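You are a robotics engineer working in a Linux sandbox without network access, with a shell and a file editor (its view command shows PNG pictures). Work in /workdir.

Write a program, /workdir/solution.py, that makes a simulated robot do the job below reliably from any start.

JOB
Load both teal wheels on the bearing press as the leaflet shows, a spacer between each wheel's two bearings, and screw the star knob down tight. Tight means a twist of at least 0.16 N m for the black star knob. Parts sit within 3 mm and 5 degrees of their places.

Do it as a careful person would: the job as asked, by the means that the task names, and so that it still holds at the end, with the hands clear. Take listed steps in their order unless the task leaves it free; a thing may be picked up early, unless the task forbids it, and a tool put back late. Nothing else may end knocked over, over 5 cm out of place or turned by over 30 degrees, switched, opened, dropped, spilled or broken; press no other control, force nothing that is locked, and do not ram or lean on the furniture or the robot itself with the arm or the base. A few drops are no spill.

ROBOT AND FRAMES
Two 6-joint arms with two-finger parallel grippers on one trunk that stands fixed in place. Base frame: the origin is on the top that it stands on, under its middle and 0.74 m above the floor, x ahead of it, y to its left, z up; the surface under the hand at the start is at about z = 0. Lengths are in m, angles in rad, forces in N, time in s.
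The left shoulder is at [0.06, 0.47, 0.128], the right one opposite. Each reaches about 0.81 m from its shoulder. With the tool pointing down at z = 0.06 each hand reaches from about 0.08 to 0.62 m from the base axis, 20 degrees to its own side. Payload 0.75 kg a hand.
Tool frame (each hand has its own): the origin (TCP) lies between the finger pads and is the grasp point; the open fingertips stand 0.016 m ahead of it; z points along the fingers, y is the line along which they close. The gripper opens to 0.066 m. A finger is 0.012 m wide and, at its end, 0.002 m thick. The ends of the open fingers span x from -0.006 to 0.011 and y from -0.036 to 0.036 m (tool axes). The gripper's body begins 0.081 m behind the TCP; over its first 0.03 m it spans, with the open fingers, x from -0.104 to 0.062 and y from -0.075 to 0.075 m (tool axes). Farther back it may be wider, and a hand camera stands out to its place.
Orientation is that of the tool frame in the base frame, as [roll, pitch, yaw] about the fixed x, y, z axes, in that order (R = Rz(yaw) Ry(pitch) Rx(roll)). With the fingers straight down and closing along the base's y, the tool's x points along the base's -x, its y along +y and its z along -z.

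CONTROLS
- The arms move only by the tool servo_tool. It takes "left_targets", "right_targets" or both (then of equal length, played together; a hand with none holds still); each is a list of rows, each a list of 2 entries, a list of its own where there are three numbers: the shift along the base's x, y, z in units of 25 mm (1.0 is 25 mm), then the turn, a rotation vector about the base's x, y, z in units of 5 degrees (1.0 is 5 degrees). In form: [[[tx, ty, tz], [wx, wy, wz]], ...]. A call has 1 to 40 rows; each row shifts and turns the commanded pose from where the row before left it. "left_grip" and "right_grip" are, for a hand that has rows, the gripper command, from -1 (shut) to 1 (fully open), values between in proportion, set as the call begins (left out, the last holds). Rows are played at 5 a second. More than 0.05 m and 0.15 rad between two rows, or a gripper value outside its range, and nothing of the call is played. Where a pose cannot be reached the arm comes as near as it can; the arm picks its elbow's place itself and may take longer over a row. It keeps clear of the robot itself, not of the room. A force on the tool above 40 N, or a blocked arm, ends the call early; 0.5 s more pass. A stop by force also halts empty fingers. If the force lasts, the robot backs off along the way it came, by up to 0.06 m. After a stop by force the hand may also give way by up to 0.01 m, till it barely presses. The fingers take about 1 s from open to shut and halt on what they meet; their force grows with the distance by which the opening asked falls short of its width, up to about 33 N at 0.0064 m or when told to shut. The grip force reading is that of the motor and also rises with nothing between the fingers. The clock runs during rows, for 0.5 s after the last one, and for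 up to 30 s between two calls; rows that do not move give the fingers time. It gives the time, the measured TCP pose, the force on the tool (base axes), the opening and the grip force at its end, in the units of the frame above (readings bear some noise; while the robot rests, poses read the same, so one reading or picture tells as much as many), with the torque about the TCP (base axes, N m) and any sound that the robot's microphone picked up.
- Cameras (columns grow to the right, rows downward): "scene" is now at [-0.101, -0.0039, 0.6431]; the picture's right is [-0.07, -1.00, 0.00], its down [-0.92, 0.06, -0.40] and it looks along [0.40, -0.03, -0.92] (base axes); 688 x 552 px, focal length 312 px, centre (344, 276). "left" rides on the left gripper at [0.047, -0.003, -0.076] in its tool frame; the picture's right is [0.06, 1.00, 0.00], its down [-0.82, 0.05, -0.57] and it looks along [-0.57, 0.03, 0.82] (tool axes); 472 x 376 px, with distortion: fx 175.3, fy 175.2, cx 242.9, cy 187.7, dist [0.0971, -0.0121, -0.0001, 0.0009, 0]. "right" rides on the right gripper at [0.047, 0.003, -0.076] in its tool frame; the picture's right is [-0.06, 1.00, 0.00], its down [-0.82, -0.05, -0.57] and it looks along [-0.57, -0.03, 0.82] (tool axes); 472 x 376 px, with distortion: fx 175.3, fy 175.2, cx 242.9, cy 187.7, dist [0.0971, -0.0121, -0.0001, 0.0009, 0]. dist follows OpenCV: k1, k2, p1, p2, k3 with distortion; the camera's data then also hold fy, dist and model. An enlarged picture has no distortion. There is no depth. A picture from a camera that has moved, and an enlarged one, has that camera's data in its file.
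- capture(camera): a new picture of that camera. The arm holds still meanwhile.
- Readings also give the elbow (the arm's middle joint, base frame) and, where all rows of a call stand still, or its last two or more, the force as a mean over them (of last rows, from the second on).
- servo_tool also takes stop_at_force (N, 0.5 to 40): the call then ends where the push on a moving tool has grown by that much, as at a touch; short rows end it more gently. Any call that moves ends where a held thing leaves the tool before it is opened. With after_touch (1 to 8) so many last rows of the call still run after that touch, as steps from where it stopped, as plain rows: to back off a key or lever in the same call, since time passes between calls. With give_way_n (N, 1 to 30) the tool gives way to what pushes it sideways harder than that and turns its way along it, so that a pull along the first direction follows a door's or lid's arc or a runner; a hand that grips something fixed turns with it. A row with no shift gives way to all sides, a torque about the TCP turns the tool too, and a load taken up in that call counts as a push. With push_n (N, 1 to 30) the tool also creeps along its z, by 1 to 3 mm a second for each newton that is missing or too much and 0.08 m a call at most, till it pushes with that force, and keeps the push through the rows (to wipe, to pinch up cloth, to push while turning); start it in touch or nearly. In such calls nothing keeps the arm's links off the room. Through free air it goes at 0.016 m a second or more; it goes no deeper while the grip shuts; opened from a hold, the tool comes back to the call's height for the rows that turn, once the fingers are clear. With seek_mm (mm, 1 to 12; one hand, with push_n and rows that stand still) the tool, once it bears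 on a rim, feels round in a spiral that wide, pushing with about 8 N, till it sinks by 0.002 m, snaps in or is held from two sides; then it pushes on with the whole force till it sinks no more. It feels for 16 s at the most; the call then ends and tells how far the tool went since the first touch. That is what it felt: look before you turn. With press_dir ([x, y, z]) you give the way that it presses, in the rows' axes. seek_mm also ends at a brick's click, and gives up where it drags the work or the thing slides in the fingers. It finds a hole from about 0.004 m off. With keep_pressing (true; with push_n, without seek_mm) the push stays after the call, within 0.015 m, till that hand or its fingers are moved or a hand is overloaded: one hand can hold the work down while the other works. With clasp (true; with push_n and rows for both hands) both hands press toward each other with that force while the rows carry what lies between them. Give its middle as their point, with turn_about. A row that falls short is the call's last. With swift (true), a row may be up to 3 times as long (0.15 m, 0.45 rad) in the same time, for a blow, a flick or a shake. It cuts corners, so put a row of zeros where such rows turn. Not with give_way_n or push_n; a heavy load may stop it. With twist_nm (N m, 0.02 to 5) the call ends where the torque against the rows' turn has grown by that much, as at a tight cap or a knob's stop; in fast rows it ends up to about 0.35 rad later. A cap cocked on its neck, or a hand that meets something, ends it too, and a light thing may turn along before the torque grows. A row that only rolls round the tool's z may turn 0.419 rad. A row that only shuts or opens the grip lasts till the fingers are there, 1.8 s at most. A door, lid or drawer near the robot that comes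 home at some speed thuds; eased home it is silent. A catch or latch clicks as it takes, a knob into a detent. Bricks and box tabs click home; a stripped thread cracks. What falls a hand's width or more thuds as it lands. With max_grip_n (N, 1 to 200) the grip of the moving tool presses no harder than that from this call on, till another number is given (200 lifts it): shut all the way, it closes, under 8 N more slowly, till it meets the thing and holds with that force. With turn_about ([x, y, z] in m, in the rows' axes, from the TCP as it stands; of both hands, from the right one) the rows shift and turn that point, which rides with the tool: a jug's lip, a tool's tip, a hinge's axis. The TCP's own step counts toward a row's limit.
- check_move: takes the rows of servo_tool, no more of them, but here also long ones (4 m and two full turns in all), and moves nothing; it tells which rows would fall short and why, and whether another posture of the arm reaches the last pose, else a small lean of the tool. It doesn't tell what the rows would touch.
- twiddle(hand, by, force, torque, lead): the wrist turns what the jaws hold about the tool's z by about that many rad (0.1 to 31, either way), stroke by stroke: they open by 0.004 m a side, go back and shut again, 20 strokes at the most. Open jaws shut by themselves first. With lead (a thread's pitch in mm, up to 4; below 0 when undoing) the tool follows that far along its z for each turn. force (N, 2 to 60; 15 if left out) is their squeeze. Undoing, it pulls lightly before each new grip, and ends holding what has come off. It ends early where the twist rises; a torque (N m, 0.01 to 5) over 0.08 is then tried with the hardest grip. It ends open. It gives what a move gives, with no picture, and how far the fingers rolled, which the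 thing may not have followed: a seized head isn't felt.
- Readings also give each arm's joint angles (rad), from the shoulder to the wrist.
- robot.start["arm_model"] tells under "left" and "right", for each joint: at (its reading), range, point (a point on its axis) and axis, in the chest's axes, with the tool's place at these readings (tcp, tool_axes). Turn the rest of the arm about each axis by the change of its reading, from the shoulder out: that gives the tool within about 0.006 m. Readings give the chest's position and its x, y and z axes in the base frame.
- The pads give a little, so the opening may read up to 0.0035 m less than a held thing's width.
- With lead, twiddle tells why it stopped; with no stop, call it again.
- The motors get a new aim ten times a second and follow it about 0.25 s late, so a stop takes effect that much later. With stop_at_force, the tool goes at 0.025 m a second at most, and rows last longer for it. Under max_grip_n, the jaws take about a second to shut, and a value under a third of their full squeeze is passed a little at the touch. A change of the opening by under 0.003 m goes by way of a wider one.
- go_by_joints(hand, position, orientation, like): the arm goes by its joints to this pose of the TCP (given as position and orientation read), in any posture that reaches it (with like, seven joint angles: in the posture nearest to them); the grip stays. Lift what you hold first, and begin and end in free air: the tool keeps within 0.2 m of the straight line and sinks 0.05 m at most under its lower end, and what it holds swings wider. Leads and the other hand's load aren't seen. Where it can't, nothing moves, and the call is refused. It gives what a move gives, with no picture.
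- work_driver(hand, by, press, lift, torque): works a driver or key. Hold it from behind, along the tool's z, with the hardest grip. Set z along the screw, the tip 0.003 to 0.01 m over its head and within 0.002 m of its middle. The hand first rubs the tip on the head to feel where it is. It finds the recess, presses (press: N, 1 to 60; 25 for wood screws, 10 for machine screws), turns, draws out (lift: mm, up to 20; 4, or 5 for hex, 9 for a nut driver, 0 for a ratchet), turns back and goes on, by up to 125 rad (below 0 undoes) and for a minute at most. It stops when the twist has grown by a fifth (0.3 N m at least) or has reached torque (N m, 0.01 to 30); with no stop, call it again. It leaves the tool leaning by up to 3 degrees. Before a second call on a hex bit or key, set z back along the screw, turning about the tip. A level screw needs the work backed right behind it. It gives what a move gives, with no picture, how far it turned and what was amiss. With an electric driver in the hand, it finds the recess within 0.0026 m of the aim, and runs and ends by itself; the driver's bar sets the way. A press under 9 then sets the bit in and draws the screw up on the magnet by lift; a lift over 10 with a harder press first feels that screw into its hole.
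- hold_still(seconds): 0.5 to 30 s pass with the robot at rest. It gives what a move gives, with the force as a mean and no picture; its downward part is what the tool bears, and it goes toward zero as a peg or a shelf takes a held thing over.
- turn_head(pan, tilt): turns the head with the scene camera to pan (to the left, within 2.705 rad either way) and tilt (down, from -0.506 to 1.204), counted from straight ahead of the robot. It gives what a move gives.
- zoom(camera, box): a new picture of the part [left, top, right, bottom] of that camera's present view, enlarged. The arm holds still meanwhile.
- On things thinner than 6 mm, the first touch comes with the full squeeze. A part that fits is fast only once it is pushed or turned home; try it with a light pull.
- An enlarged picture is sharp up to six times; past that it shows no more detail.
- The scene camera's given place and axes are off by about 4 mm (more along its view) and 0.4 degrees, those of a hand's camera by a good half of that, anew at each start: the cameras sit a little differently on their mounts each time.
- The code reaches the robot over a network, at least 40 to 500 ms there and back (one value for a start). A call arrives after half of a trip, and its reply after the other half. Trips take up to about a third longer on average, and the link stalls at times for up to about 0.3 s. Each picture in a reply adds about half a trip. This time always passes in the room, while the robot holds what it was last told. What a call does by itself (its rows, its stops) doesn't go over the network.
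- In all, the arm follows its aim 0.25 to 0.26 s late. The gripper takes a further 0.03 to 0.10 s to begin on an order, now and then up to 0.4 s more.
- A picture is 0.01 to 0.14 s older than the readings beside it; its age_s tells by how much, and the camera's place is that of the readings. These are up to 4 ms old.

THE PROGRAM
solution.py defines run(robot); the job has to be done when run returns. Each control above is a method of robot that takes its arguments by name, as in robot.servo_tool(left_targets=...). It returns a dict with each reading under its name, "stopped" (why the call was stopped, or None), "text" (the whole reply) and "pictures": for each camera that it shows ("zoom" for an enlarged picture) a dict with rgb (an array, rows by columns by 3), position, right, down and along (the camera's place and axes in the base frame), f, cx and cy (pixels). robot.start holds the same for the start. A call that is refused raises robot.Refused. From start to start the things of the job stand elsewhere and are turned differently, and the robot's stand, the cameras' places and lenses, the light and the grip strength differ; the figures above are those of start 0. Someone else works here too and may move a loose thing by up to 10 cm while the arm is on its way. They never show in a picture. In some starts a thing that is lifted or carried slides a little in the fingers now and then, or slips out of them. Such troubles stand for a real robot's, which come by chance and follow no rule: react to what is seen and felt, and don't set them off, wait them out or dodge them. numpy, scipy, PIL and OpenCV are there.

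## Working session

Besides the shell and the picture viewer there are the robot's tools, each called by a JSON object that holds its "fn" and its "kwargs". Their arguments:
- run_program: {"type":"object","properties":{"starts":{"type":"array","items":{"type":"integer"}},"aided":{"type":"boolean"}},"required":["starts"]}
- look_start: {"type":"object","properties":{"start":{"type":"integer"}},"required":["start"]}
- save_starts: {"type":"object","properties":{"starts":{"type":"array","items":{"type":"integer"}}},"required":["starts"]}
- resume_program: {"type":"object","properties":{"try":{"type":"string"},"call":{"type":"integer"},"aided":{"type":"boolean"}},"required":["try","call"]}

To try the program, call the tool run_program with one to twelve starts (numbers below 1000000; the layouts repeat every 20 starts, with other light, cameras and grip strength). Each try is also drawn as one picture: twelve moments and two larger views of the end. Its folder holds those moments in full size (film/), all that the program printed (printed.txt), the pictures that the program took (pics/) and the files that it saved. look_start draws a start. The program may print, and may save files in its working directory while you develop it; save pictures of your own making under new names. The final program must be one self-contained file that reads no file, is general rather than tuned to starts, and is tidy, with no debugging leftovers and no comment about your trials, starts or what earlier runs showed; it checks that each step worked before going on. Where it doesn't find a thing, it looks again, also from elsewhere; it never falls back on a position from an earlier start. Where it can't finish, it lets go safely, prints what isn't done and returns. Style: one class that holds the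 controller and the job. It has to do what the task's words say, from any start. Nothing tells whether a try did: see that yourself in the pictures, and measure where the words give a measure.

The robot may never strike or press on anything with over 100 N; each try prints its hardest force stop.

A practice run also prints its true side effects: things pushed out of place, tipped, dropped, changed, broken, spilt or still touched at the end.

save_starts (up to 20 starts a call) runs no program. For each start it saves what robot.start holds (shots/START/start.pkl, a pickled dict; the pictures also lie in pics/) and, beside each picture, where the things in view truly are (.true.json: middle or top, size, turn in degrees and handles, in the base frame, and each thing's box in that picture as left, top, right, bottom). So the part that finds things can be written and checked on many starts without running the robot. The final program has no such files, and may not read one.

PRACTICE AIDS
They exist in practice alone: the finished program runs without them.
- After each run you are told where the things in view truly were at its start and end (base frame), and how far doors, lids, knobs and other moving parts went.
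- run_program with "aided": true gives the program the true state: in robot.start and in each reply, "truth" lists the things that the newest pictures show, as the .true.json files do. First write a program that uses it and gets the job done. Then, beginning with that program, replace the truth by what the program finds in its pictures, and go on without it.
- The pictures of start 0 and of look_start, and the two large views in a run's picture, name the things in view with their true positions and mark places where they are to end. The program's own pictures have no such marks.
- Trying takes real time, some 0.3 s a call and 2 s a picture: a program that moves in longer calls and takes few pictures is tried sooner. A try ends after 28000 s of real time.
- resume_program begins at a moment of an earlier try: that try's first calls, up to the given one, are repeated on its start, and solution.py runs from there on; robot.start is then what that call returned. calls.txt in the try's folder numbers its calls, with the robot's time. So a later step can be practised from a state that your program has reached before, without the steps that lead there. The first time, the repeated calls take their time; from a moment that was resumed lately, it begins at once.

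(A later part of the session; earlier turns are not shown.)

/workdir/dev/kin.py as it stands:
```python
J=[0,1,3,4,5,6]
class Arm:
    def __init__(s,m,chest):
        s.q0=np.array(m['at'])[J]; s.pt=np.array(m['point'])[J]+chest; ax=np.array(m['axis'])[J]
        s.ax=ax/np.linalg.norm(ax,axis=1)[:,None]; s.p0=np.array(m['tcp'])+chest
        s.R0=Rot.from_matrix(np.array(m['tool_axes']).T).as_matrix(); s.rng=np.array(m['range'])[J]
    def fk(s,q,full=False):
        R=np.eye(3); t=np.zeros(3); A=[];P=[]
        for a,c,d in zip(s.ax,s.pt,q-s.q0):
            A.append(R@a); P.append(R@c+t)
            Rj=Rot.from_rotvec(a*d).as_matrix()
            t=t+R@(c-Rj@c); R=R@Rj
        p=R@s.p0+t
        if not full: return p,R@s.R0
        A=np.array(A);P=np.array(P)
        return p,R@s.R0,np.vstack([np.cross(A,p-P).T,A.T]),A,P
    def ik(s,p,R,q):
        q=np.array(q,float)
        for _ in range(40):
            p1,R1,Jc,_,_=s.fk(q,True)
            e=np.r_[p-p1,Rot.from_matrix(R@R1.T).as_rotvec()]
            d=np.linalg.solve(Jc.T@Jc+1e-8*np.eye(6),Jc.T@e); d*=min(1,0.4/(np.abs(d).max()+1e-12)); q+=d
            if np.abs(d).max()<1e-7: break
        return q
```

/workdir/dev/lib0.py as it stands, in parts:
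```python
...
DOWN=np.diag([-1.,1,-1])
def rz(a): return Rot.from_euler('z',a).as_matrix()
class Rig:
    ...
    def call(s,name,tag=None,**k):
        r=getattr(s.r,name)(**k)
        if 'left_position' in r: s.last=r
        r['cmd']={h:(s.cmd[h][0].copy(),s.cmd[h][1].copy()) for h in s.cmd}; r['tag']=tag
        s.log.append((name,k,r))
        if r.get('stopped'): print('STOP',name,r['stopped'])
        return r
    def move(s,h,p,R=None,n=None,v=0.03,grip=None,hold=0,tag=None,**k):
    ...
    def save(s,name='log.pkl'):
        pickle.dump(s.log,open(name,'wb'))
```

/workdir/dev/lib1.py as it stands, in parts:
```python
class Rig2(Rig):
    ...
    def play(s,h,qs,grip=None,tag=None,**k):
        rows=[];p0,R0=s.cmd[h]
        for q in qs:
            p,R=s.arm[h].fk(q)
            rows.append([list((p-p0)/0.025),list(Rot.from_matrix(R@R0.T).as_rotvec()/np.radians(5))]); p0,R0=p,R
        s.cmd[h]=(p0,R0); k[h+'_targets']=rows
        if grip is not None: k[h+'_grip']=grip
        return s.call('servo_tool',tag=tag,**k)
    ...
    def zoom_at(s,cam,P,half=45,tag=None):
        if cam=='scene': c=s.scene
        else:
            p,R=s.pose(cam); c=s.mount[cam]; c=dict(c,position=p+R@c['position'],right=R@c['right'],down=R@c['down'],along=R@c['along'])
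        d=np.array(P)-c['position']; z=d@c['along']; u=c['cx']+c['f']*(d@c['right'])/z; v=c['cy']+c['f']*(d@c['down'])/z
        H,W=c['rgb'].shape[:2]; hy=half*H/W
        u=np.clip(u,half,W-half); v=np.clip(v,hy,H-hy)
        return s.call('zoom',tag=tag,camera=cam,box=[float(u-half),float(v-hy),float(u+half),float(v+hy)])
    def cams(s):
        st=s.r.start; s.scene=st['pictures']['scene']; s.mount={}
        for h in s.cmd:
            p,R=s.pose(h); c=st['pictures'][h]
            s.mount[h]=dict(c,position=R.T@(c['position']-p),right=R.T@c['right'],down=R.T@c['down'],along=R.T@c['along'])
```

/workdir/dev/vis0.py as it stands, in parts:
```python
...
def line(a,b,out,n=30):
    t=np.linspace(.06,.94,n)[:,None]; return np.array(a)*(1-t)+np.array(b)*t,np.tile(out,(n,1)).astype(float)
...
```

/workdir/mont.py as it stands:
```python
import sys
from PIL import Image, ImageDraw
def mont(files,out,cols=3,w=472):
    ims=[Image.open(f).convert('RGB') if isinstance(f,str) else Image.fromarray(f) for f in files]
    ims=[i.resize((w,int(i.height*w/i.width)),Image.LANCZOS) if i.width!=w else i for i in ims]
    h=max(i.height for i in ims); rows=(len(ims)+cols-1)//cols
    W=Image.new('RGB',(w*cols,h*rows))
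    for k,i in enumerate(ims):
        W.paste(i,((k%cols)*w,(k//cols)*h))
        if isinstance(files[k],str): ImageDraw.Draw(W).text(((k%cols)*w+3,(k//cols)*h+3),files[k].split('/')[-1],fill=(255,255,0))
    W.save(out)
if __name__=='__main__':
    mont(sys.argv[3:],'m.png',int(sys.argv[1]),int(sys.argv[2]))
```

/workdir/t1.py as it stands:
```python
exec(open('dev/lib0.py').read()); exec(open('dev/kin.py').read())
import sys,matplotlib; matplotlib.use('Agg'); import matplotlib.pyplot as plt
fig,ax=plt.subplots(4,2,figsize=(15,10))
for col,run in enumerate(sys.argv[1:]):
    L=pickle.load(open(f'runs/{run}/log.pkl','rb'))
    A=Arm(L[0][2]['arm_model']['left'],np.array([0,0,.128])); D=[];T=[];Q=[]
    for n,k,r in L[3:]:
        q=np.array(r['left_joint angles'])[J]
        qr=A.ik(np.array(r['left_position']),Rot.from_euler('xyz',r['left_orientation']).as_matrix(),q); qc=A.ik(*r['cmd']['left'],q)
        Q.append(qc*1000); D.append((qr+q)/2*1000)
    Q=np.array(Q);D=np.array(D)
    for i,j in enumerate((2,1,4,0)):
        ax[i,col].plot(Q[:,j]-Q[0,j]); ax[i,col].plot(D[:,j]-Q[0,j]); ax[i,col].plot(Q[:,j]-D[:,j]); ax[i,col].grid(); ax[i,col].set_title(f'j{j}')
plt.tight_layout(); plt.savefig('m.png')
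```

{"fn": "run_program", "kwargs": {"starts": [0,20]}}

```text
start 0: the program ran to its end; ended at 190 s after 194 calls; force stops 0; side effects: none; picture: runs/008_start0/film.png
truly, at the start (base frame, m): bearing press middle [0.251, -0.02, 0.071], turned -90.0 degrees; blue sealed bearing middle [0.206, 0.11, 0.026], turned -90.0 degrees; bearing spacer middle [0.206, 0.23, 0.027], turned -90.0 degrees; teal stunt wheel middle [0.331, 0.19, 0.042], turned -90.0 degrees; blue sealed bearing middle [0.206, 0.17, 0.026], turned -90.0 degrees; red press drift middle [0.179, 0.271, 0.019], turned -61.0 degrees; blue sealed bearing middle [0.206, -0.15, 0.026], turned -90.0 degrees; bearing spacer middle [0.206, -0.27, 0.027], turned -90.0 degrees; teal stunt wheel middle [0.331, -0.23, 0.042], turned -90.0 degrees; blue sealed bearing middle [0.206, -0.21, 0.026], turned -90.0 degrees; red press drift middle [0.108, -0.29, 0.007], turned 45.0 degrees; black star knob middle [0.281, -0.34, 0.026], turned -90.0 degrees; wheel press kit board middle [0.311, -0.02, 0.018], turned -90.0 degrees; wheel press leaflet middle [0.582, -0.056, 0.133], turned -91.0 degrees; threadlock dropper middle [0.326, -0.56, 0.039], turned 90.0 degrees; purple stunt peg middle [0.416, -0.56, 0.025], turned 90.0 degrees
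truly, at the end (base frame, m): bearing press middle [0.251, -0.02, 0.071], turned -90.0 degrees; blue sealed bearing middle [0.206, 0.11, 0.026], turned -90.0 degrees; bearing spacer middle [0.206, 0.23, 0.027], turned -90.0 degrees; teal stunt wheel middle [0.331, 0.19, 0.042], turned -90.0 degrees; blue sealed bearing middle [0.206, 0.17, 0.026], turned -90.0 degrees; red press drift middle [0.179, 0.271, 0.019], turned -61.0 degrees; blue sealed bearing middle [0.206, -0.15, 0.026], turned -90.0 degrees; bearing spacer middle [0.206, -0.27, 0.027], turned -90.0 degrees; teal stunt wheel middle [0.331, -0.23, 0.042], turned -90.0 degrees; blue sealed bearing middle [0.206, -0.21, 0.026], turned -90.0 degrees; red press drift middle [0.108, -0.29, 0.007], turned 45.0 degrees; black star knob middle [0.281, -0.34, 0.026], turned -90.0 degrees; wheel press kit board middle [0.311, -0.02, 0.018], turned -90.0 degrees; wheel press leaflet middle [0.582, -0.056, 0.133], turned -91.0 degrees; threadlock dropper middle [0.326, -0.56, 0.039], turned 90.0 degrees; purple stunt peg middle [0.416, -0.56, 0.025], turned 90.0 degrees

start 20: the program ran to its end; ended at 181 s after 194 calls; force stops 0; side effects: none; picture: runs/008_start20/film.png
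truly, at the start (base frame, m): bearing press middle [0.251, -0.02, 0.071], turned -90.0 degrees; blue sealed bearing middle [0.206, 0.11, 0.026], turned -90.0 degrees; bearing spacer middle [0.206, 0.23, 0.027], turned -90.0 degrees; teal stunt wheel middle [0.331, 0.19, 0.042], turned -90.0 degrees; blue sealed bearing middle [0.206, 0.17, 0.026], turned -90.0 degrees; red press drift middle [0.179, 0.271, 0.019], turned -61.0 degrees; blue sealed bearing middle [0.206, -0.15, 0.026], turned -90.0 degrees; bearing spacer middle [0.206, -0.27, 0.027], turned -90.0 degrees; teal stunt wheel middle [0.331, -0.23, 0.042], turned -90.0 degrees; blue sealed bearing middle [0.206, -0.21, 0.026], turned -90.0 degrees; red press drift middle [0.108, -0.29, 0.007], turned 45.0 degrees; black star knob middle [0.281, -0.34, 0.026], turned -90.0 degrees; wheel press kit board middle [0.311, -0.02, 0.018], turned -90.0 degrees; wheel press leaflet middle [0.582, -0.056, 0.133], turned -91.0 degrees
truly, at the end (base frame, m): bearing press middle [0.251, -0.02, 0.071], turned -90.0 degrees; blue sealed bearing middle [0.206, 0.11, 0.026], turned -90.0 degrees; bearing spacer middle [0.206, 0.23, 0.027], turned -90.0 degrees; teal stunt wheel middle [0.331, 0.19, 0.042], turned -90.0 degrees; blue sealed bearing middle [0.206, 0.17, 0.026], turned -90.0 degrees; red press drift middle [0.179, 0.271, 0.019], turned -61.0 degrees; blue sealed bearing middle [0.206, -0.15, 0.026], turned -90.0 degrees; bearing spacer middle [0.206, -0.27, 0.027], turned -90.0 degrees; teal stunt wheel middle [0.331, -0.23, 0.042], turned -90.0 degrees; blue sealed bearing middle [0.206, -0.21, 0.026], turned -90.0 degrees; red press drift middle [0.108, -0.29, 0.007], turned 45.0 degrees; black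 star knob middle [0.281, -0.34, 0.026], turned -90.0 degrees; wheel press kit board middle [0.311, -0.02, 0.018], turned -90.0 degrees; wheel press leaflet middle [0.582, -0.056, 0.133], turned -91.0 degrees
```

```bash
cd /workdir; python3 t1.py 008_start0 008_start20
```

```text
Traceback (most recent call last):
  File "/workdir/t1.py", line 2, in <module>
    import sys,matplotlib; matplotlib.use('Agg'); import matplotlib.pyplot as plt
    ^^^^^^^^^^^^^^^^^^^^^
ModuleNotFoundError: No module named 'matplotlib'
```

View /workdir/m.png

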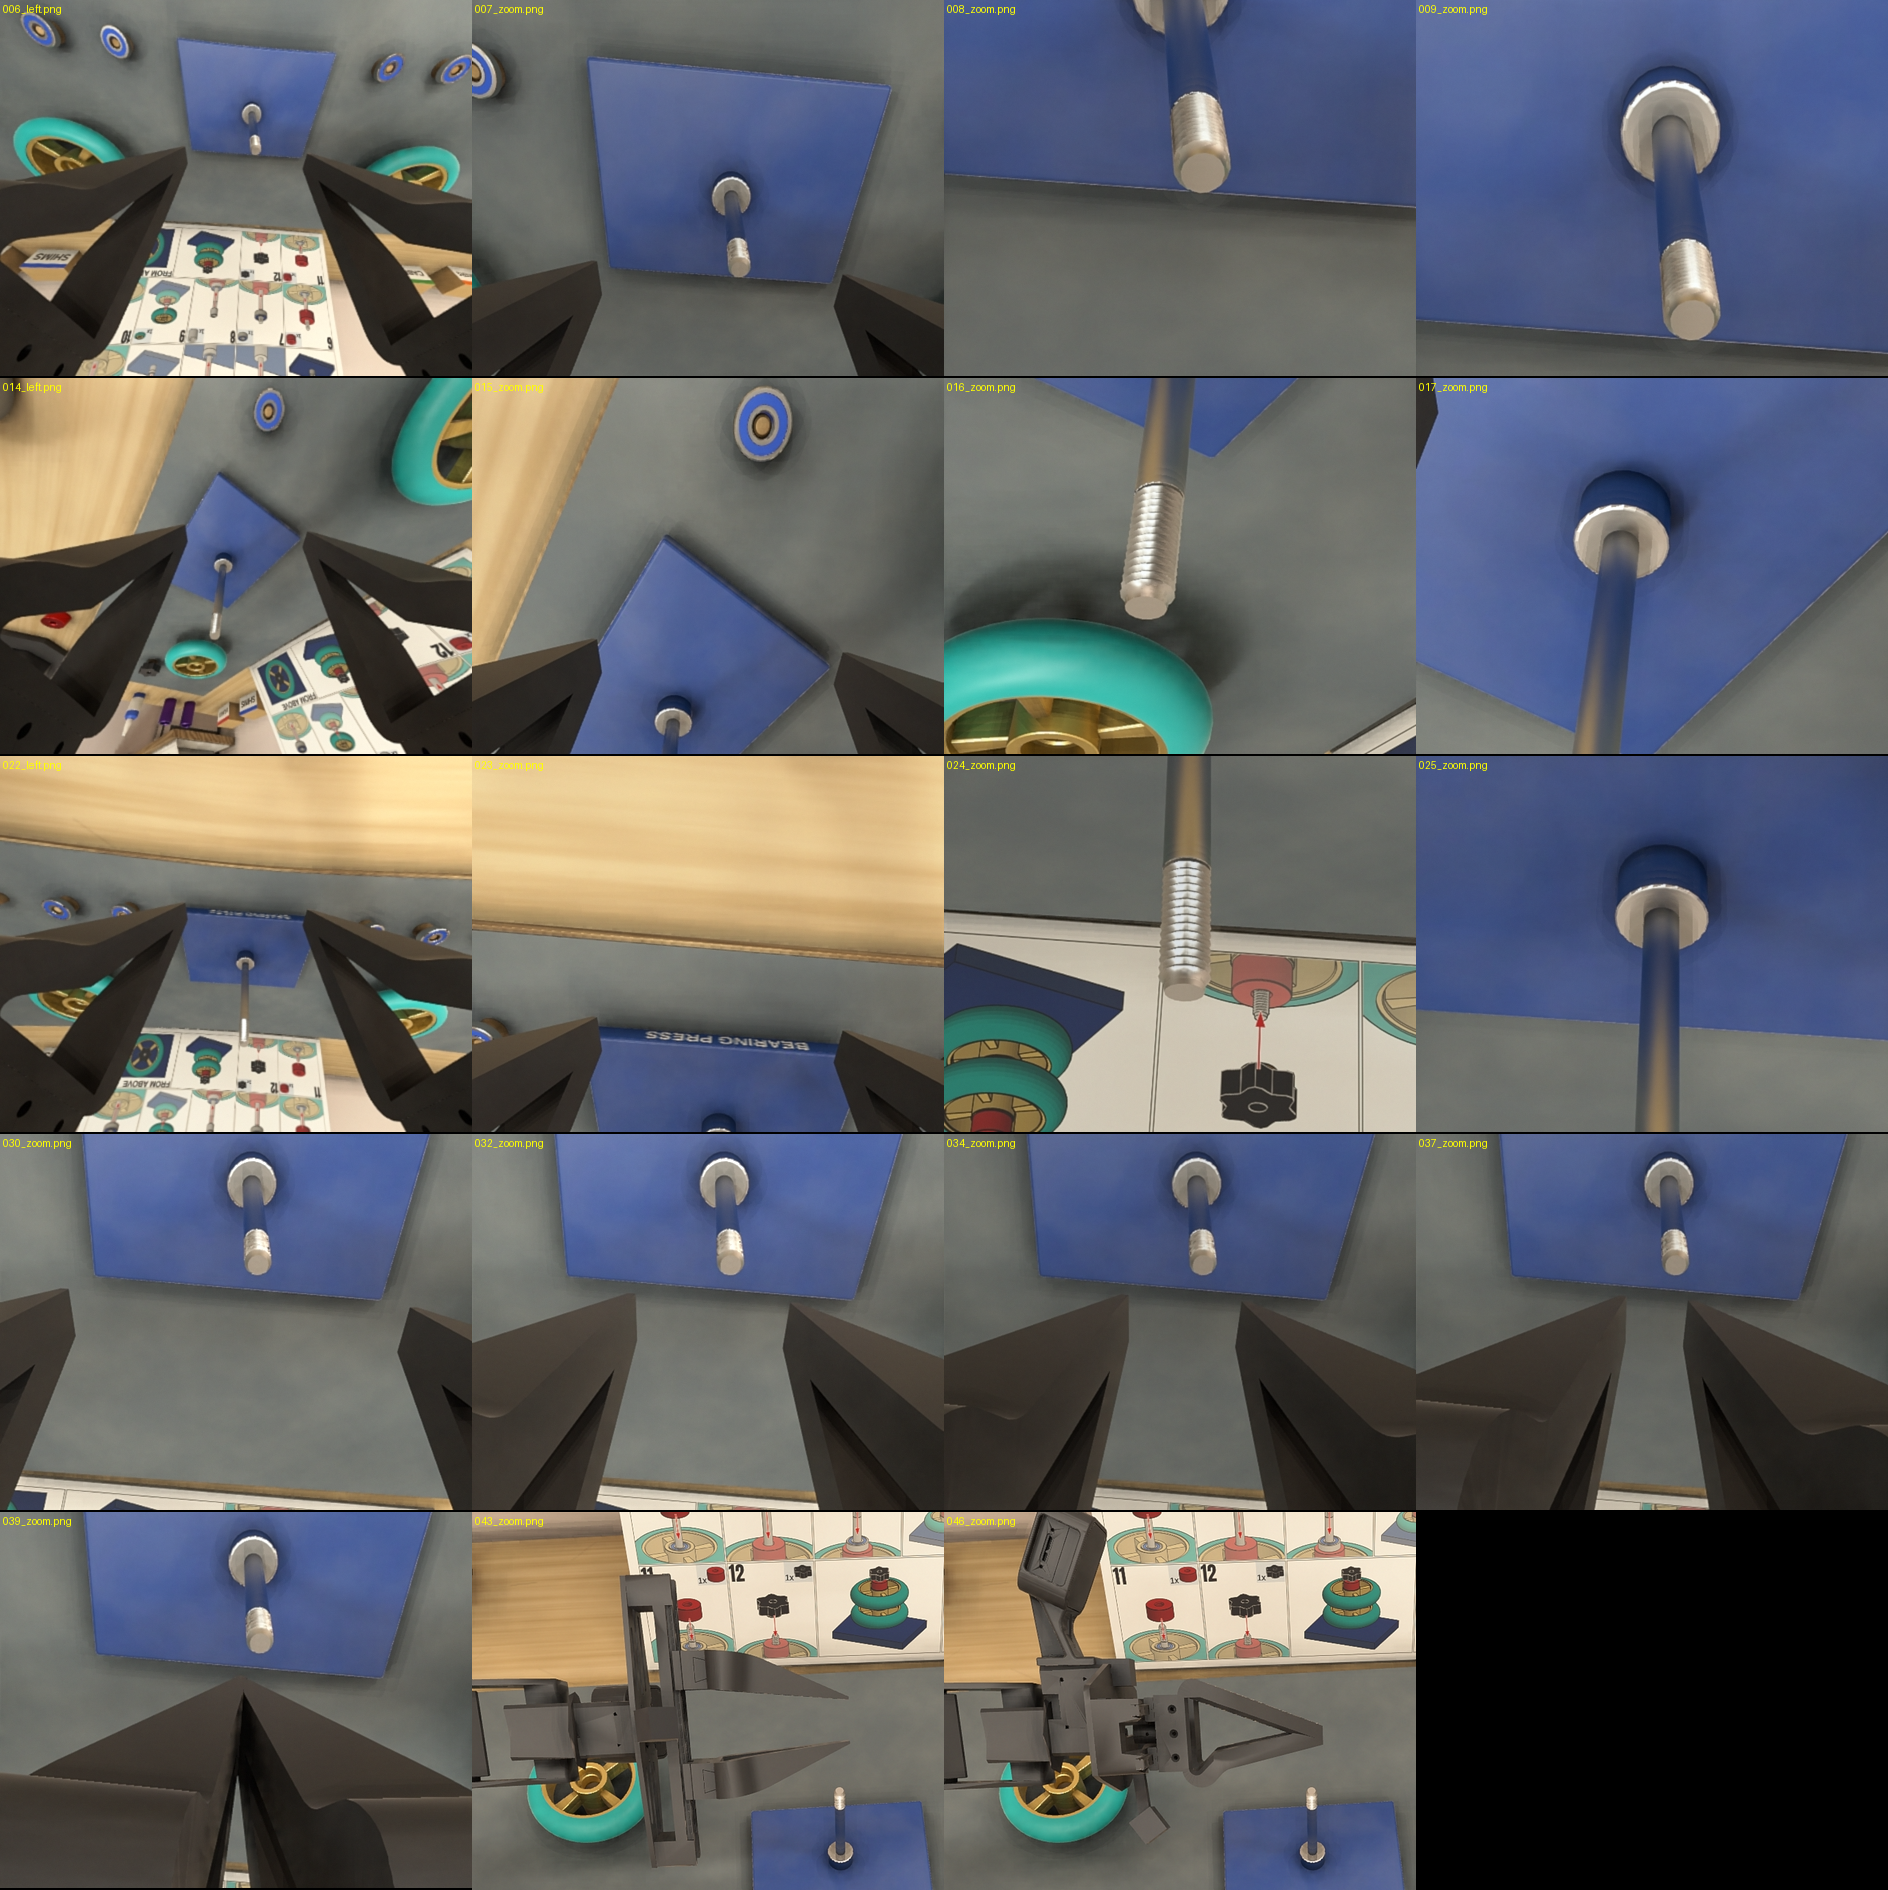

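```bash
cd /workdir; cat > plot.py <<'EOF'
import numpy as np, cv2
COL=[(200,80,0),(0,120,255),(0,160,0),(0,0,220),(160,0,160),(90,90,90)]
def panel(series,title='',w=640,h=200):
    im=np.full((h,w,3),255,np.uint8); al=np.concatenate([np.asarray(s,float) for s in series]); lo,hi=al.min(),al.max()+1e-9
    st=10**np.floor(np.log10((hi-lo)/2.5)); st*= 2 if (hi-lo)/st>10 else 1
    Y=lambda v:(h-8-(v-lo)/(hi-lo)*(h-16))
    for v in np.arange(np.ceil(lo/st)*st,hi,st):
        cv2.line(im,(30,int(Y(v))),(w,int(Y(v))),(220,220,220)); cv2.putText(im,f'{v:.3g}',(0,int(Y(v))+4),0,.33,(0,0,0))
    for s,c in zip(series,COL):
        s=np.asarray(s,float); cv2.polylines(im,[np.c_[30+np.arange(len(s))*(w-34)/max(1,len(s)-1),Y(s)].astype(np.int32)],False,c,1,cv2.LINE_AA)
    cv2.putText(im,title,(w-150,14),0,.45,(0,0,0)); return im
def grid(ps,cols,out='m.png'):
    ps=ps+[np.zeros_like(ps[0])]*(-len(ps)%cols)
    cv2.imwrite(out,np.vstack([np.hstack(ps[i:i+cols]) for i in range(0,len(ps),cols)]))
EOF
cat > t1.py <<'EOF'
exec(open('dev/lib0.py').read()); exec(open('dev/kin.py').read())
import sys; from plot import *
P={}
for col,run in enumerate(sys.argv[1:]):
    L=pickle.load(open(f'runs/{run}/log.pkl','rb'))
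    A=Arm(L[0][2]['arm_model']['left'],np.array([0,0,.128])); D=[];T=[];Q=[]
    for n,k,r in L[3:]:
        q=np.array(r['left_joint angles'])[J]
        qr=A.ik(np.array(r['left_position']),Rot.from_euler('xyz',r['left_orientation']).as_matrix(),q); qc=A.ik(*r['cmd']['left'],q)
        Q.append(qc*1000); D.append((qr+q)/2*1000)
    Q=np.array(Q);D=np.array(D)
    for i,j in enumerate((2,1,4,0)):
        P[i,col]=panel([Q[:,j]-Q[0,j],D[:,j]-Q[0,j],Q[:,j]-D[:,j]],f'j{j}')
grid([P[i,c] for i in range(4) for c in range(2)],2)
EOF
python3 t1.py 008_start0 008_start20
```

```text
(no output)
```

View /workdir/m.png

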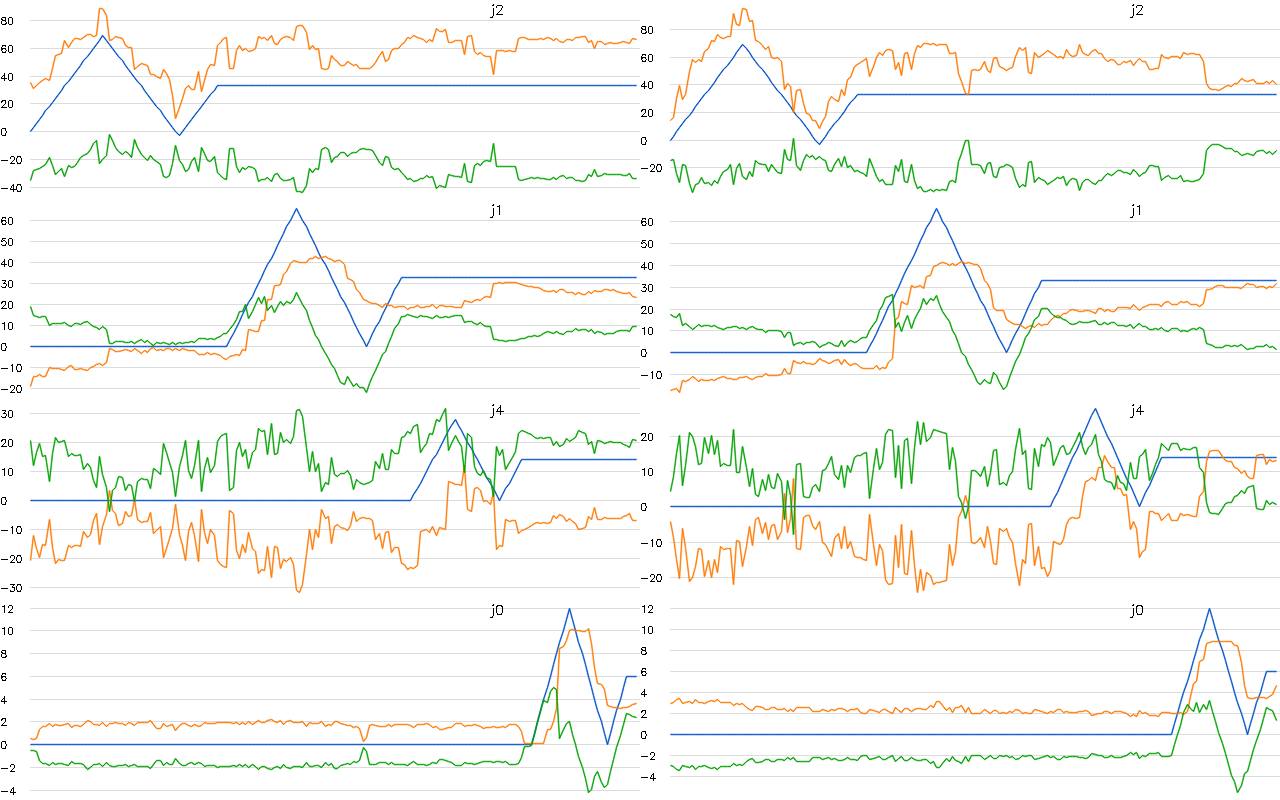

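```bash
cd /workdir; cat > dev/e6.py <<'EOF'
def run(robot):
    g=Rig2(robot); g.cams(); h='left'; A=g.arm[h]
    big=robot.start['pictures']['scene']['f']==312.0
    p=np.array([0.25,0.06,0.17]) if big else np.array([0.25,-0.02,0.16])
    g.move(h,p+[0,0,.02],DOWN); g.move(h,p,DOWN); g.call('hold_still',seconds=3)
    q=A.ik(*g.cmd[h],g.q(h))
    for j,st,n in ((2,-0.003,18),(1,-0.003,20),(4,0.002,12),(0,0.001,12)):
        e=np.eye(6)[j]; a=0
        for s in [1]*n+[-1]*n+[1]*(n//2):
            a+=s*st; g.play(h,[q+e*a],tag=j)
        q=q+e*a
        for i in range(3): g.call('hold_still',seconds=2,tag=j)
    g.save()
    print(' \n'*1500)
EOF
cat dev/lib0.py dev/kin.py dev/lib1.py dev/e6.py > solution.py; sed -i 's/for n,k,r in L\[3:\]/for n,k,r in L[4:]/' t1.py
```

```text
(no output)
```

{"fn": "run_program", "kwargs": {"starts": [0,20]}}

```text
start 0: the program ran to its end; ended at 169 s after 170 calls; force stops 0; side effects: none; picture: runs/009_start0/film.png
truly, at the start (base frame, m): bearing press middle [0.251, -0.02, 0.071], turned -90.0 degrees; blue sealed bearing middle [0.206, 0.11, 0.026], turned -90.0 degrees; bearing spacer middle [0.206, 0.23, 0.027], turned -90.0 degrees; teal stunt wheel middle [0.331, 0.19, 0.042], turned -90.0 degrees; blue sealed bearing middle [0.206, 0.17, 0.026], turned -90.0 degrees; red press drift middle [0.179, 0.271, 0.019], turned -61.0 degrees; blue sealed bearing middle [0.206, -0.15, 0.026], turned -90.0 degrees; bearing spacer middle [0.206, -0.27, 0.027], turned -90.0 degrees; teal stunt wheel middle [0.331, -0.23, 0.042], turned -90.0 degrees; blue sealed bearing middle [0.206, -0.21, 0.026], turned -90.0 degrees; red press drift middle [0.108, -0.29, 0.007], turned 45.0 degrees;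 black star knob middle [0.281, -0.34, 0.026], turned -90.0 degrees; wheel press kit board middle [0.311, -0.02, 0.018], turned -90.0 degrees; wheel press leaflet middle [0.582, -0.056, 0.133], turned -91.0 degrees; threadlock dropper middle [0.326, -0.56, 0.039], turned 90.0 degrees; purple stunt peg middle [0.416, -0.56, 0.025], turned 90.0 degrees
truly, at the end (base frame, m): bearing press middle [0.251, -0.02, 0.071], turned -90.0 degrees; blue sealed bearing middle [0.206, 0.11, 0.026], turned -90.0 degrees; bearing spacer middle [0.206, 0.23, 0.027], turned -90.0 degrees; teal stunt wheel middle [0.331, 0.19, 0.042], turned -90.0 degrees; blue sealed bearing middle [0.206, 0.17, 0.026], turned -90.0 degrees; red press drift middle [0.179, 0.271, 0.019], turned -61.0 degrees; blue sealed bearing middle [0.206, -0.15, 0.026], turned -90.0 degrees; bearing spacer middle [0.206, -0.27, 0.027], turned -90.0 degrees; teal stunt wheel middle [0.331, -0.23, 0.042], turned -90.0 degrees; blue sealed bearing middle [0.206, -0.21, 0.026], turned -90.0 degrees; red press drift middle [0.108, -0.29, 0.007], turned 45.0 degrees; black star knob middle [0.281, -0.34, 0.026], turned -90.0 degrees; wheel press kit board middle [0.311, -0.02, 0.018], turned -90.0 degrees; wheel press leaflet middle [0.582, -0.056, 0.133], turned -91.0 degrees; threadlock dropper middle [0.326, -0.56, 0.039], turned 90.0 degrees; purple stunt peg middle [0.416, -0.56, 0.025], turned 90.0 degrees

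start 20: the program ran to its end; ended at 161 s after 170 calls; force stops 0; side effects: none; picture: runs/009_start20/film.png
truly, at the start (base frame, m): bearing press middle [0.251, -0.02, 0.071], turned -90.0 degrees; blue sealed bearing middle [0.206, 0.11, 0.026], turned -90.0 degrees; bearing spacer middle [0.206, 0.23, 0.027], turned -90.0 degrees; teal stunt wheel middle [0.331, 0.19, 0.042], turned -90.0 degrees; blue sealed bearing middle [0.206, 0.17, 0.026], turned -90.0 degrees; red press drift middle [0.179, 0.271, 0.019], turned -61.0 degrees; blue sealed bearing middle [0.206, -0.15, 0.026], turned -90.0 degrees; bearing spacer middle [0.206, -0.27, 0.027], turned -90.0 degrees; teal stunt wheel middle [0.331, -0.23, 0.042], turned -90.0 degrees; blue sealed bearing middle [0.206, -0.21, 0.026], turned -90.0 degrees; red press drift middle [0.108, -0.29, 0.007], turned 45.0 degrees; black star knob middle [0.281, -0.34, 0.026], turned -90.0 degrees; wheel press kit board middle [0.311, -0.02, 0.018], turned -90.0 degrees; wheel press leaflet middle [0.582, -0.056, 0.133], turned -91.0 degrees
truly, at the end (base frame, m): bearing press middle [0.251, -0.02, 0.071], turned -90.0 degrees; blue sealed bearing middle [0.206, 0.11, 0.026], turned -90.0 degrees; bearing spacer middle [0.206, 0.23, 0.027], turned -90.0 degrees; teal stunt wheel middle [0.331, 0.19, 0.042], turned -90.0 degrees; blue sealed bearing middle [0.206, 0.17, 0.026], turned -90.0 degrees; red press drift middle [0.179, 0.271, 0.019], turned -61.0 degrees; blue sealed bearing middle [0.206, -0.15, 0.026], turned -90.0 degrees; bearing spacer middle [0.206, -0.27, 0.027], turned -90.0 degrees; teal stunt wheel middle [0.331, -0.23, 0.042], turned -90.0 degrees;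 blue sealed bearing middle [0.206, -0.21, 0.026], turned -90.0 degrees; red press drift middle [0.108, -0.29, 0.007], turned 45.0 degrees; black star knob middle [0.281, -0.34, 0.026], turned -90.0 degrees; wheel press kit board middle [0.311, -0.02, 0.018], turned -90.0 degrees; wheel press leaflet middle [0.582, -0.056, 0.133], turned -91.0 degrees
```

```bash
cd /workdir; python3 t1.py 009_start0 009_start20
```

```text
(no output)
```

View /workdir/m.png

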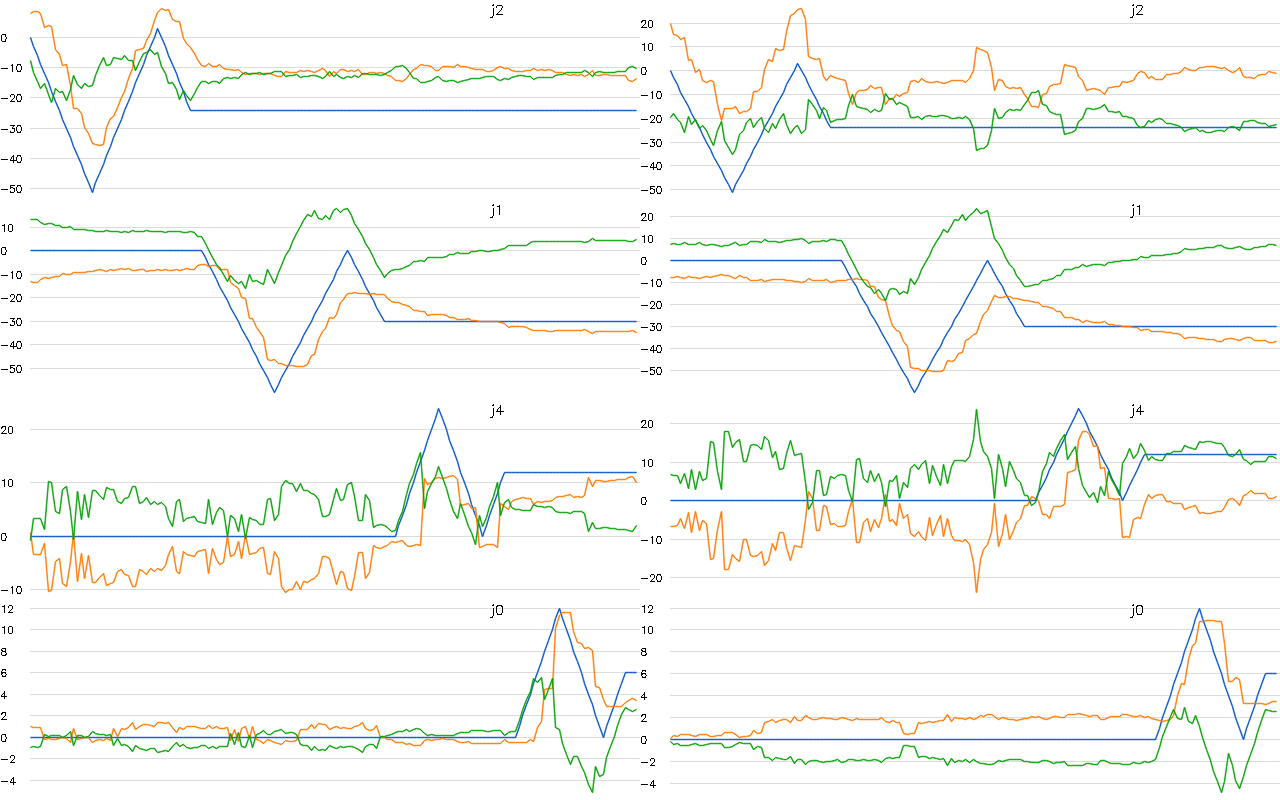

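```bash
cd /workdir; sed -i 's/g.play(h,\[q+e\*a\],tag=j)/g.play(h,[q+e*a+np.eye(6)[5]*0.08,q+e*a],tag=j)/' dev/e6.py; cat dev/lib0.py dev/kin.py dev/lib1.py dev/e6.py > solution.py
```

```text
(no output)
```

{"fn": "run_program", "kwargs": {"starts": [0,20]}}

```text
start 0: the program ran to its end; ended at 201 s after 170 calls; force stops 0; side effects: none; picture: runs/010_start0/film.png
truly, at the start (base frame, m): bearing press middle [0.251, -0.02, 0.071], turned -90.0 degrees; blue sealed bearing middle [0.206, 0.11, 0.026], turned -90.0 degrees; bearing spacer middle [0.206, 0.23, 0.027], turned -90.0 degrees; teal stunt wheel middle [0.331, 0.19, 0.042], turned -90.0 degrees; blue sealed bearing middle [0.206, 0.17, 0.026], turned -90.0 degrees; red press drift middle [0.179, 0.271, 0.019], turned -61.0 degrees; blue sealed bearing middle [0.206, -0.15, 0.026], turned -90.0 degrees; bearing spacer middle [0.206, -0.27, 0.027], turned -90.0 degrees; teal stunt wheel middle [0.331, -0.23, 0.042], turned -90.0 degrees; blue sealed bearing middle [0.206, -0.21, 0.026], turned -90.0 degrees; red press drift middle [0.108, -0.29, 0.007], turned 45.0 degrees; black star knob middle [0.281, -0.34, 0.026], turned -90.0 degrees; wheel press kit board middle [0.311, -0.02, 0.018], turned -90.0 degrees; wheel press leaflet middle [0.582, -0.056, 0.133], turned -91.0 degrees; threadlock dropper middle [0.326, -0.56, 0.039], turned 90.0 degrees; purple stunt peg middle [0.416, -0.56, 0.025], turned 90.0 degrees
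truly, at the end (base frame, m): bearing press middle [0.251, -0.02, 0.071], turned -90.0 degrees; blue sealed bearing middle [0.206, 0.11, 0.026], turned -90.0 degrees; bearing spacer middle [0.206, 0.23, 0.027], turned -90.0 degrees; teal stunt wheel middle [0.331, 0.19, 0.042], turned -90.0 degrees; blue sealed bearing middle [0.206, 0.17, 0.026], turned -90.0 degrees; red press drift middle [0.179, 0.271, 0.019], turned -61.0 degrees; blue sealed bearing middle [0.206, -0.15, 0.026], turned -90.0 degrees; bearing spacer middle [0.206, -0.27, 0.027], turned -90.0 degrees; teal stunt wheel middle [0.331, -0.23, 0.042], turned -90.0 degrees; blue sealed bearing middle [0.206, -0.21, 0.026], turned -90.0 degrees; red press drift middle [0.108, -0.29, 0.007], turned 45.0 degrees; black star knob middle [0.281, -0.34, 0.026], turned -90.0 degrees; wheel press kit board middle [0.311, -0.02, 0.018], turned -90.0 degrees; wheel press leaflet middle [0.582, -0.056, 0.133], turned -91.0 degrees; threadlock dropper middle [0.326, -0.56, 0.039], turned 90.0 degrees; purple stunt peg middle [0.416, -0.56, 0.025], turned 90.0 degrees

start 20: the program ran to its end; ended at 195 s after 170 calls; force stops 0; side effects: none; picture: runs/010_start20/film.png
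truly, at the start (base frame, m): bearing press middle [0.251, -0.02, 0.071], turned -90.0 degrees; blue sealed bearing middle [0.206, 0.11, 0.026], turned -90.0 degrees; bearing spacer middle [0.206, 0.23, 0.027], turned -90.0 degrees; teal stunt wheel middle [0.331, 0.19, 0.042], turned -90.0 degrees; blue sealed bearing middle [0.206, 0.17, 0.026], turned -90.0 degrees; red press drift middle [0.179, 0.271, 0.019], turned -61.0 degrees; blue sealed bearing middle [0.206, -0.15, 0.026], turned -90.0 degrees; bearing spacer middle [0.206, -0.27, 0.027], turned -90.0 degrees; teal stunt wheel middle [0.331, -0.23, 0.042], turned -90.0 degrees; blue sealed bearing middle [0.206, -0.21, 0.026], turned -90.0 degrees; red press drift middle [0.108, -0.29, 0.007], turned 45.0 degrees; black star knob middle [0.281, -0.34, 0.026], turned -90.0 degrees; wheel press kit board middle [0.311, -0.02, 0.018], turned -90.0 degrees; wheel press leaflet middle [0.582, -0.056, 0.133], turned -91.0 degrees
truly, at the end (base frame, m): bearing press middle [0.251, -0.02, 0.071], turned -90.0 degrees; blue sealed bearing middle [0.206, 0.11, 0.026], turned -90.0 degrees; bearing spacer middle [0.206, 0.23, 0.027], turned -90.0 degrees; teal stunt wheel middle [0.331, 0.19, 0.042], turned -90.0 degrees; blue sealed bearing middle [0.206, 0.17, 0.026], turned -90.0 degrees; red press drift middle [0.179, 0.271, 0.019], turned -61.0 degrees; blue sealed bearing middle [0.206, -0.15, 0.026], turned -90.0 degrees; bearing spacer middle [0.206, -0.27, 0.027], turned -90.0 degrees; teal stunt wheel middle [0.331, -0.23, 0.042], turned -90.0 degrees; blue sealed bearing middle [0.206, -0.21, 0.026], turned -90.0 degrees; red press drift middle [0.108, -0.29, 0.007], turned 45.0 degrees; black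 star knob middle [0.281, -0.34, 0.026], turned -90.0 degrees; wheel press kit board middle [0.311, -0.02, 0.018], turned -90.0 degrees; wheel press leaflet middle [0.582, -0.056, 0.133], turned -91.0 degrees
```

```bash
cd /workdir; python3 t1.py 010_start0 010_start20
```

```text
(no output)
```

View /workdir/m.png

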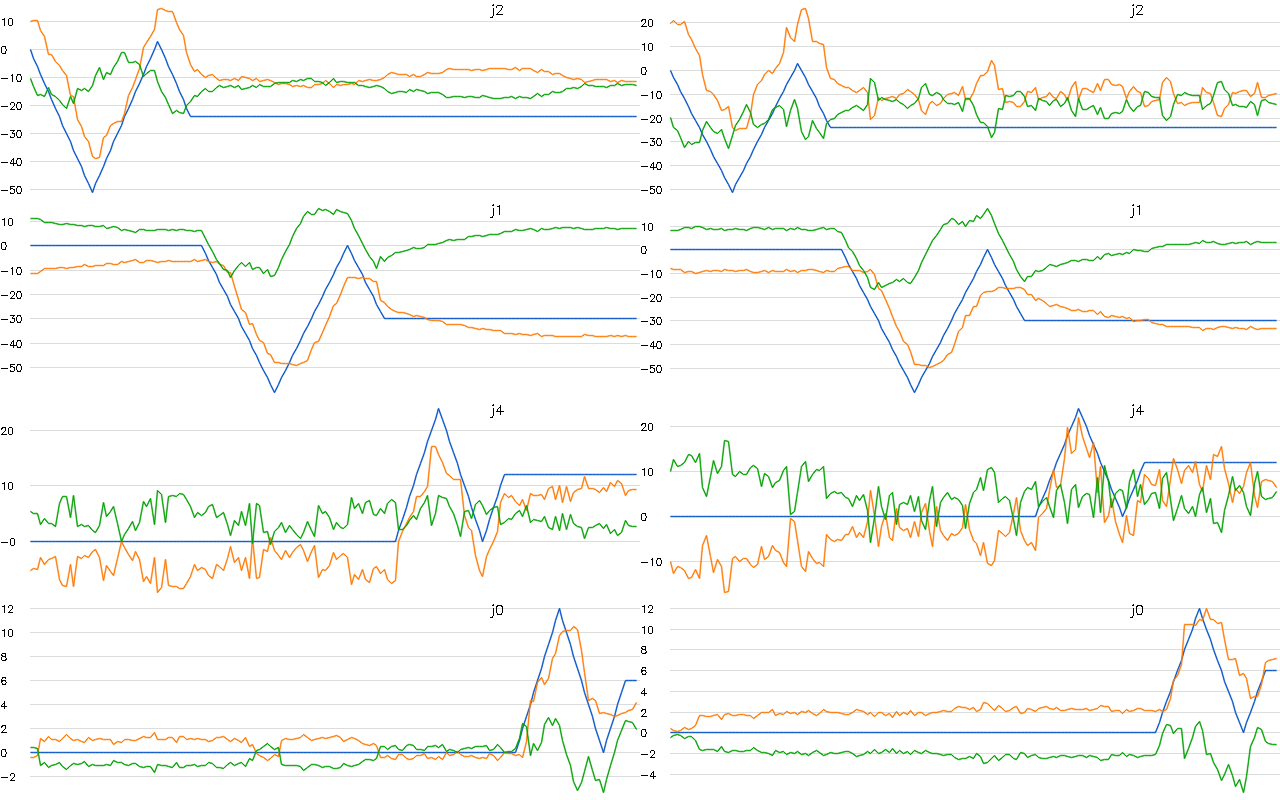

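```bash
cd /workdir; cat > t1.py <<'EOF'
exec(open('dev/lib0.py').read()); exec(open('dev/kin.py').read())
import sys; from plot import *
P=[]
for col,run in enumerate(sys.argv[1:]):
    L=pickle.load(open(f'runs/{run}/log.pkl','rb')); E=[]
    for n,k,r in L[4:]:
        p=np.array(r['left_position']);R=Rot.from_euler('xyz',r['left_orientation']).as_matrix(); pc,Rc=r['cmd']['left']
        u=pc[:2]-[.06,.47]; u=np.r_[u/np.linalg.norm(u),0]; t=np.cross([0,0,1],u)
        E.append([(p-pc)@u*1000,(p-pc)@t*1000,(p-pc)[2]*1000,Rot.from_matrix(R@Rc.T).as_rotvec()@t*1000])
    E=np.array(E); P+=[panel([E[:,0],E[:,1]],run+' r,t'),panel([E[:,2],E[:,3]/3],'z,pitch/3')]
grid(P,2)
EOF
python3 t1.py 009_start0 010_start0 009_start20 010_start20
```

```text
(no output)
```

View /workdir/m.png

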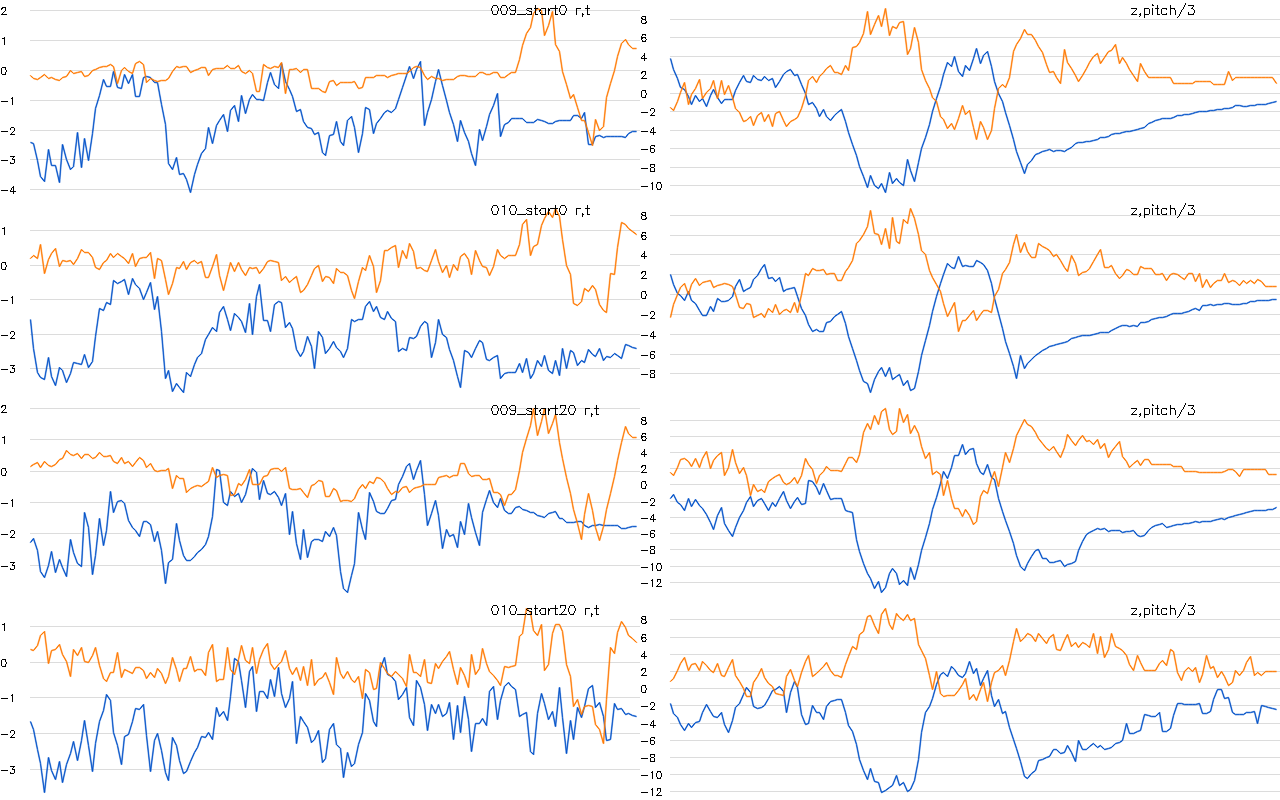

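```bash
cd /workdir; cat > dev/e7.py <<'EOF'
def run(robot):
    g=Rig2(robot); g.cams(); h='right'
    def R(yaw,lean): return rz(yaw)@Rot.from_euler('y',-lean).as_matrix()@DOWN
    off=np.array([-0.003,0.003,0])
    for name,P,half in (('knob',[0.281,-0.34,0.034],45),('wheel',[0.331,-0.23,0.054],95),('spacer',[0.206,-0.27,0.032],40),('bearing',[0.206,-0.15,0.029],40),('drift',[0.108,-0.29,0.014],45)):
        P=np.array(P)
        for yaw,lean,back in ((0.3,-0.35,0.0),(0.6,0.25,0),(1.0,0.5,0.02)):
            Rt=R(yaw,lean); p=P-Rt[:,2]*(0.045+back)+off+[0,0,.005]
            g.move(h,np.r_[p[:2],max(p[2],0.12)],Rt); g.move(h,p,hold=2)
            g.zoom_at(h,P+off,half=half,tag=name)
        g.move(h,np.r_[p[:2],0.13])
    g.save()
    print(' \n'*1500)
EOF
cat dev/lib0.py dev/kin.py dev/lib1.py dev/e7.py > solution.py
```

```text
(no output)
```

{"fn": "run_program", "kwargs": {"starts": [0]}}

```text
start 0: the program ran to its end; ended at 58 s after 50 calls; force stops 0; side effects: none; picture: runs/011_start0/film.png
truly, at the start (base frame, m): bearing press middle [0.251, -0.02, 0.071], turned -90.0 degrees; blue sealed bearing middle [0.206, 0.11, 0.026], turned -90.0 degrees; bearing spacer middle [0.206, 0.23, 0.027], turned -90.0 degrees; teal stunt wheel middle [0.331, 0.19, 0.042], turned -90.0 degrees; blue sealed bearing middle [0.206, 0.17, 0.026], turned -90.0 degrees; red press drift middle [0.179, 0.271, 0.019], turned -61.0 degrees; blue sealed bearing middle [0.206, -0.15, 0.026], turned -90.0 degrees; bearing spacer middle [0.206, -0.27, 0.027], turned -90.0 degrees; teal stunt wheel middle [0.331, -0.23, 0.042], turned -90.0 degrees; blue sealed bearing middle [0.206, -0.21, 0.026], turned -90.0 degrees; red press drift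 middle [0.108, -0.29, 0.007], turned 45.0 degrees; black star knob middle [0.281, -0.34, 0.026], turned -90.0 degrees; wheel press kit board middle [0.311, -0.02, 0.018], turned -90.0 degrees; wheel press leaflet middle [0.582, -0.056, 0.133], turned -91.0 degrees; threadlock dropper middle [0.326, -0.56, 0.039], turned 90.0 degrees; purple stunt peg middle [0.416, -0.56, 0.025], turned 90.0 degrees
truly, at the end (base frame, m): bearing press middle [0.251, -0.02, 0.071], turned -90.0 degrees; blue sealed bearing middle [0.206, 0.11, 0.026], turned -90.0 degrees; bearing spacer middle [0.206, 0.23, 0.027], turned -90.0 degrees; teal stunt wheel middle [0.331, 0.19, 0.042], turned -90.0 degrees; blue sealed bearing middle [0.206, 0.17, 0.026], turned -90.0 degrees; red press drift middle [0.179, 0.271, 0.019], turned -61.0 degrees; blue sealed bearing middle [0.206, -0.15, 0.026], turned -90.0 degrees; bearing spacer middle [0.206, -0.27, 0.027], turned -90.0 degrees; teal stunt wheel middle [0.331, -0.23, 0.042], turned -90.0 degrees; blue sealed bearing middle [0.206, -0.21, 0.026], turned -90.0 degrees; red press drift middle [0.108, -0.29, 0.007], turned 45.0 degrees; black star knob middle [0.281, -0.34, 0.026], turned -90.0 degrees; grease pot middle [0.226, -0.555, 0.023], turned -100.0 degrees; wheel press kit board middle [0.311, -0.02, 0.018], turned -90.0 degrees; threadlock dropper middle [0.326, -0.56, 0.039], turned 90.0 degrees; wheel press leaflet middle [0.582, -0.056, 0.133], turned -91.0 degrees
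```

```bash
cd /workdir; d=$(ls -d runs/* | tail -1); echo $d; grep '[a-z0-9]' $d/printed.txt; rm m.png; python3 mont.py 3 472 $(ls $d/pics/*.png | tail -n +4)
```

```text
runs/011_start0
```

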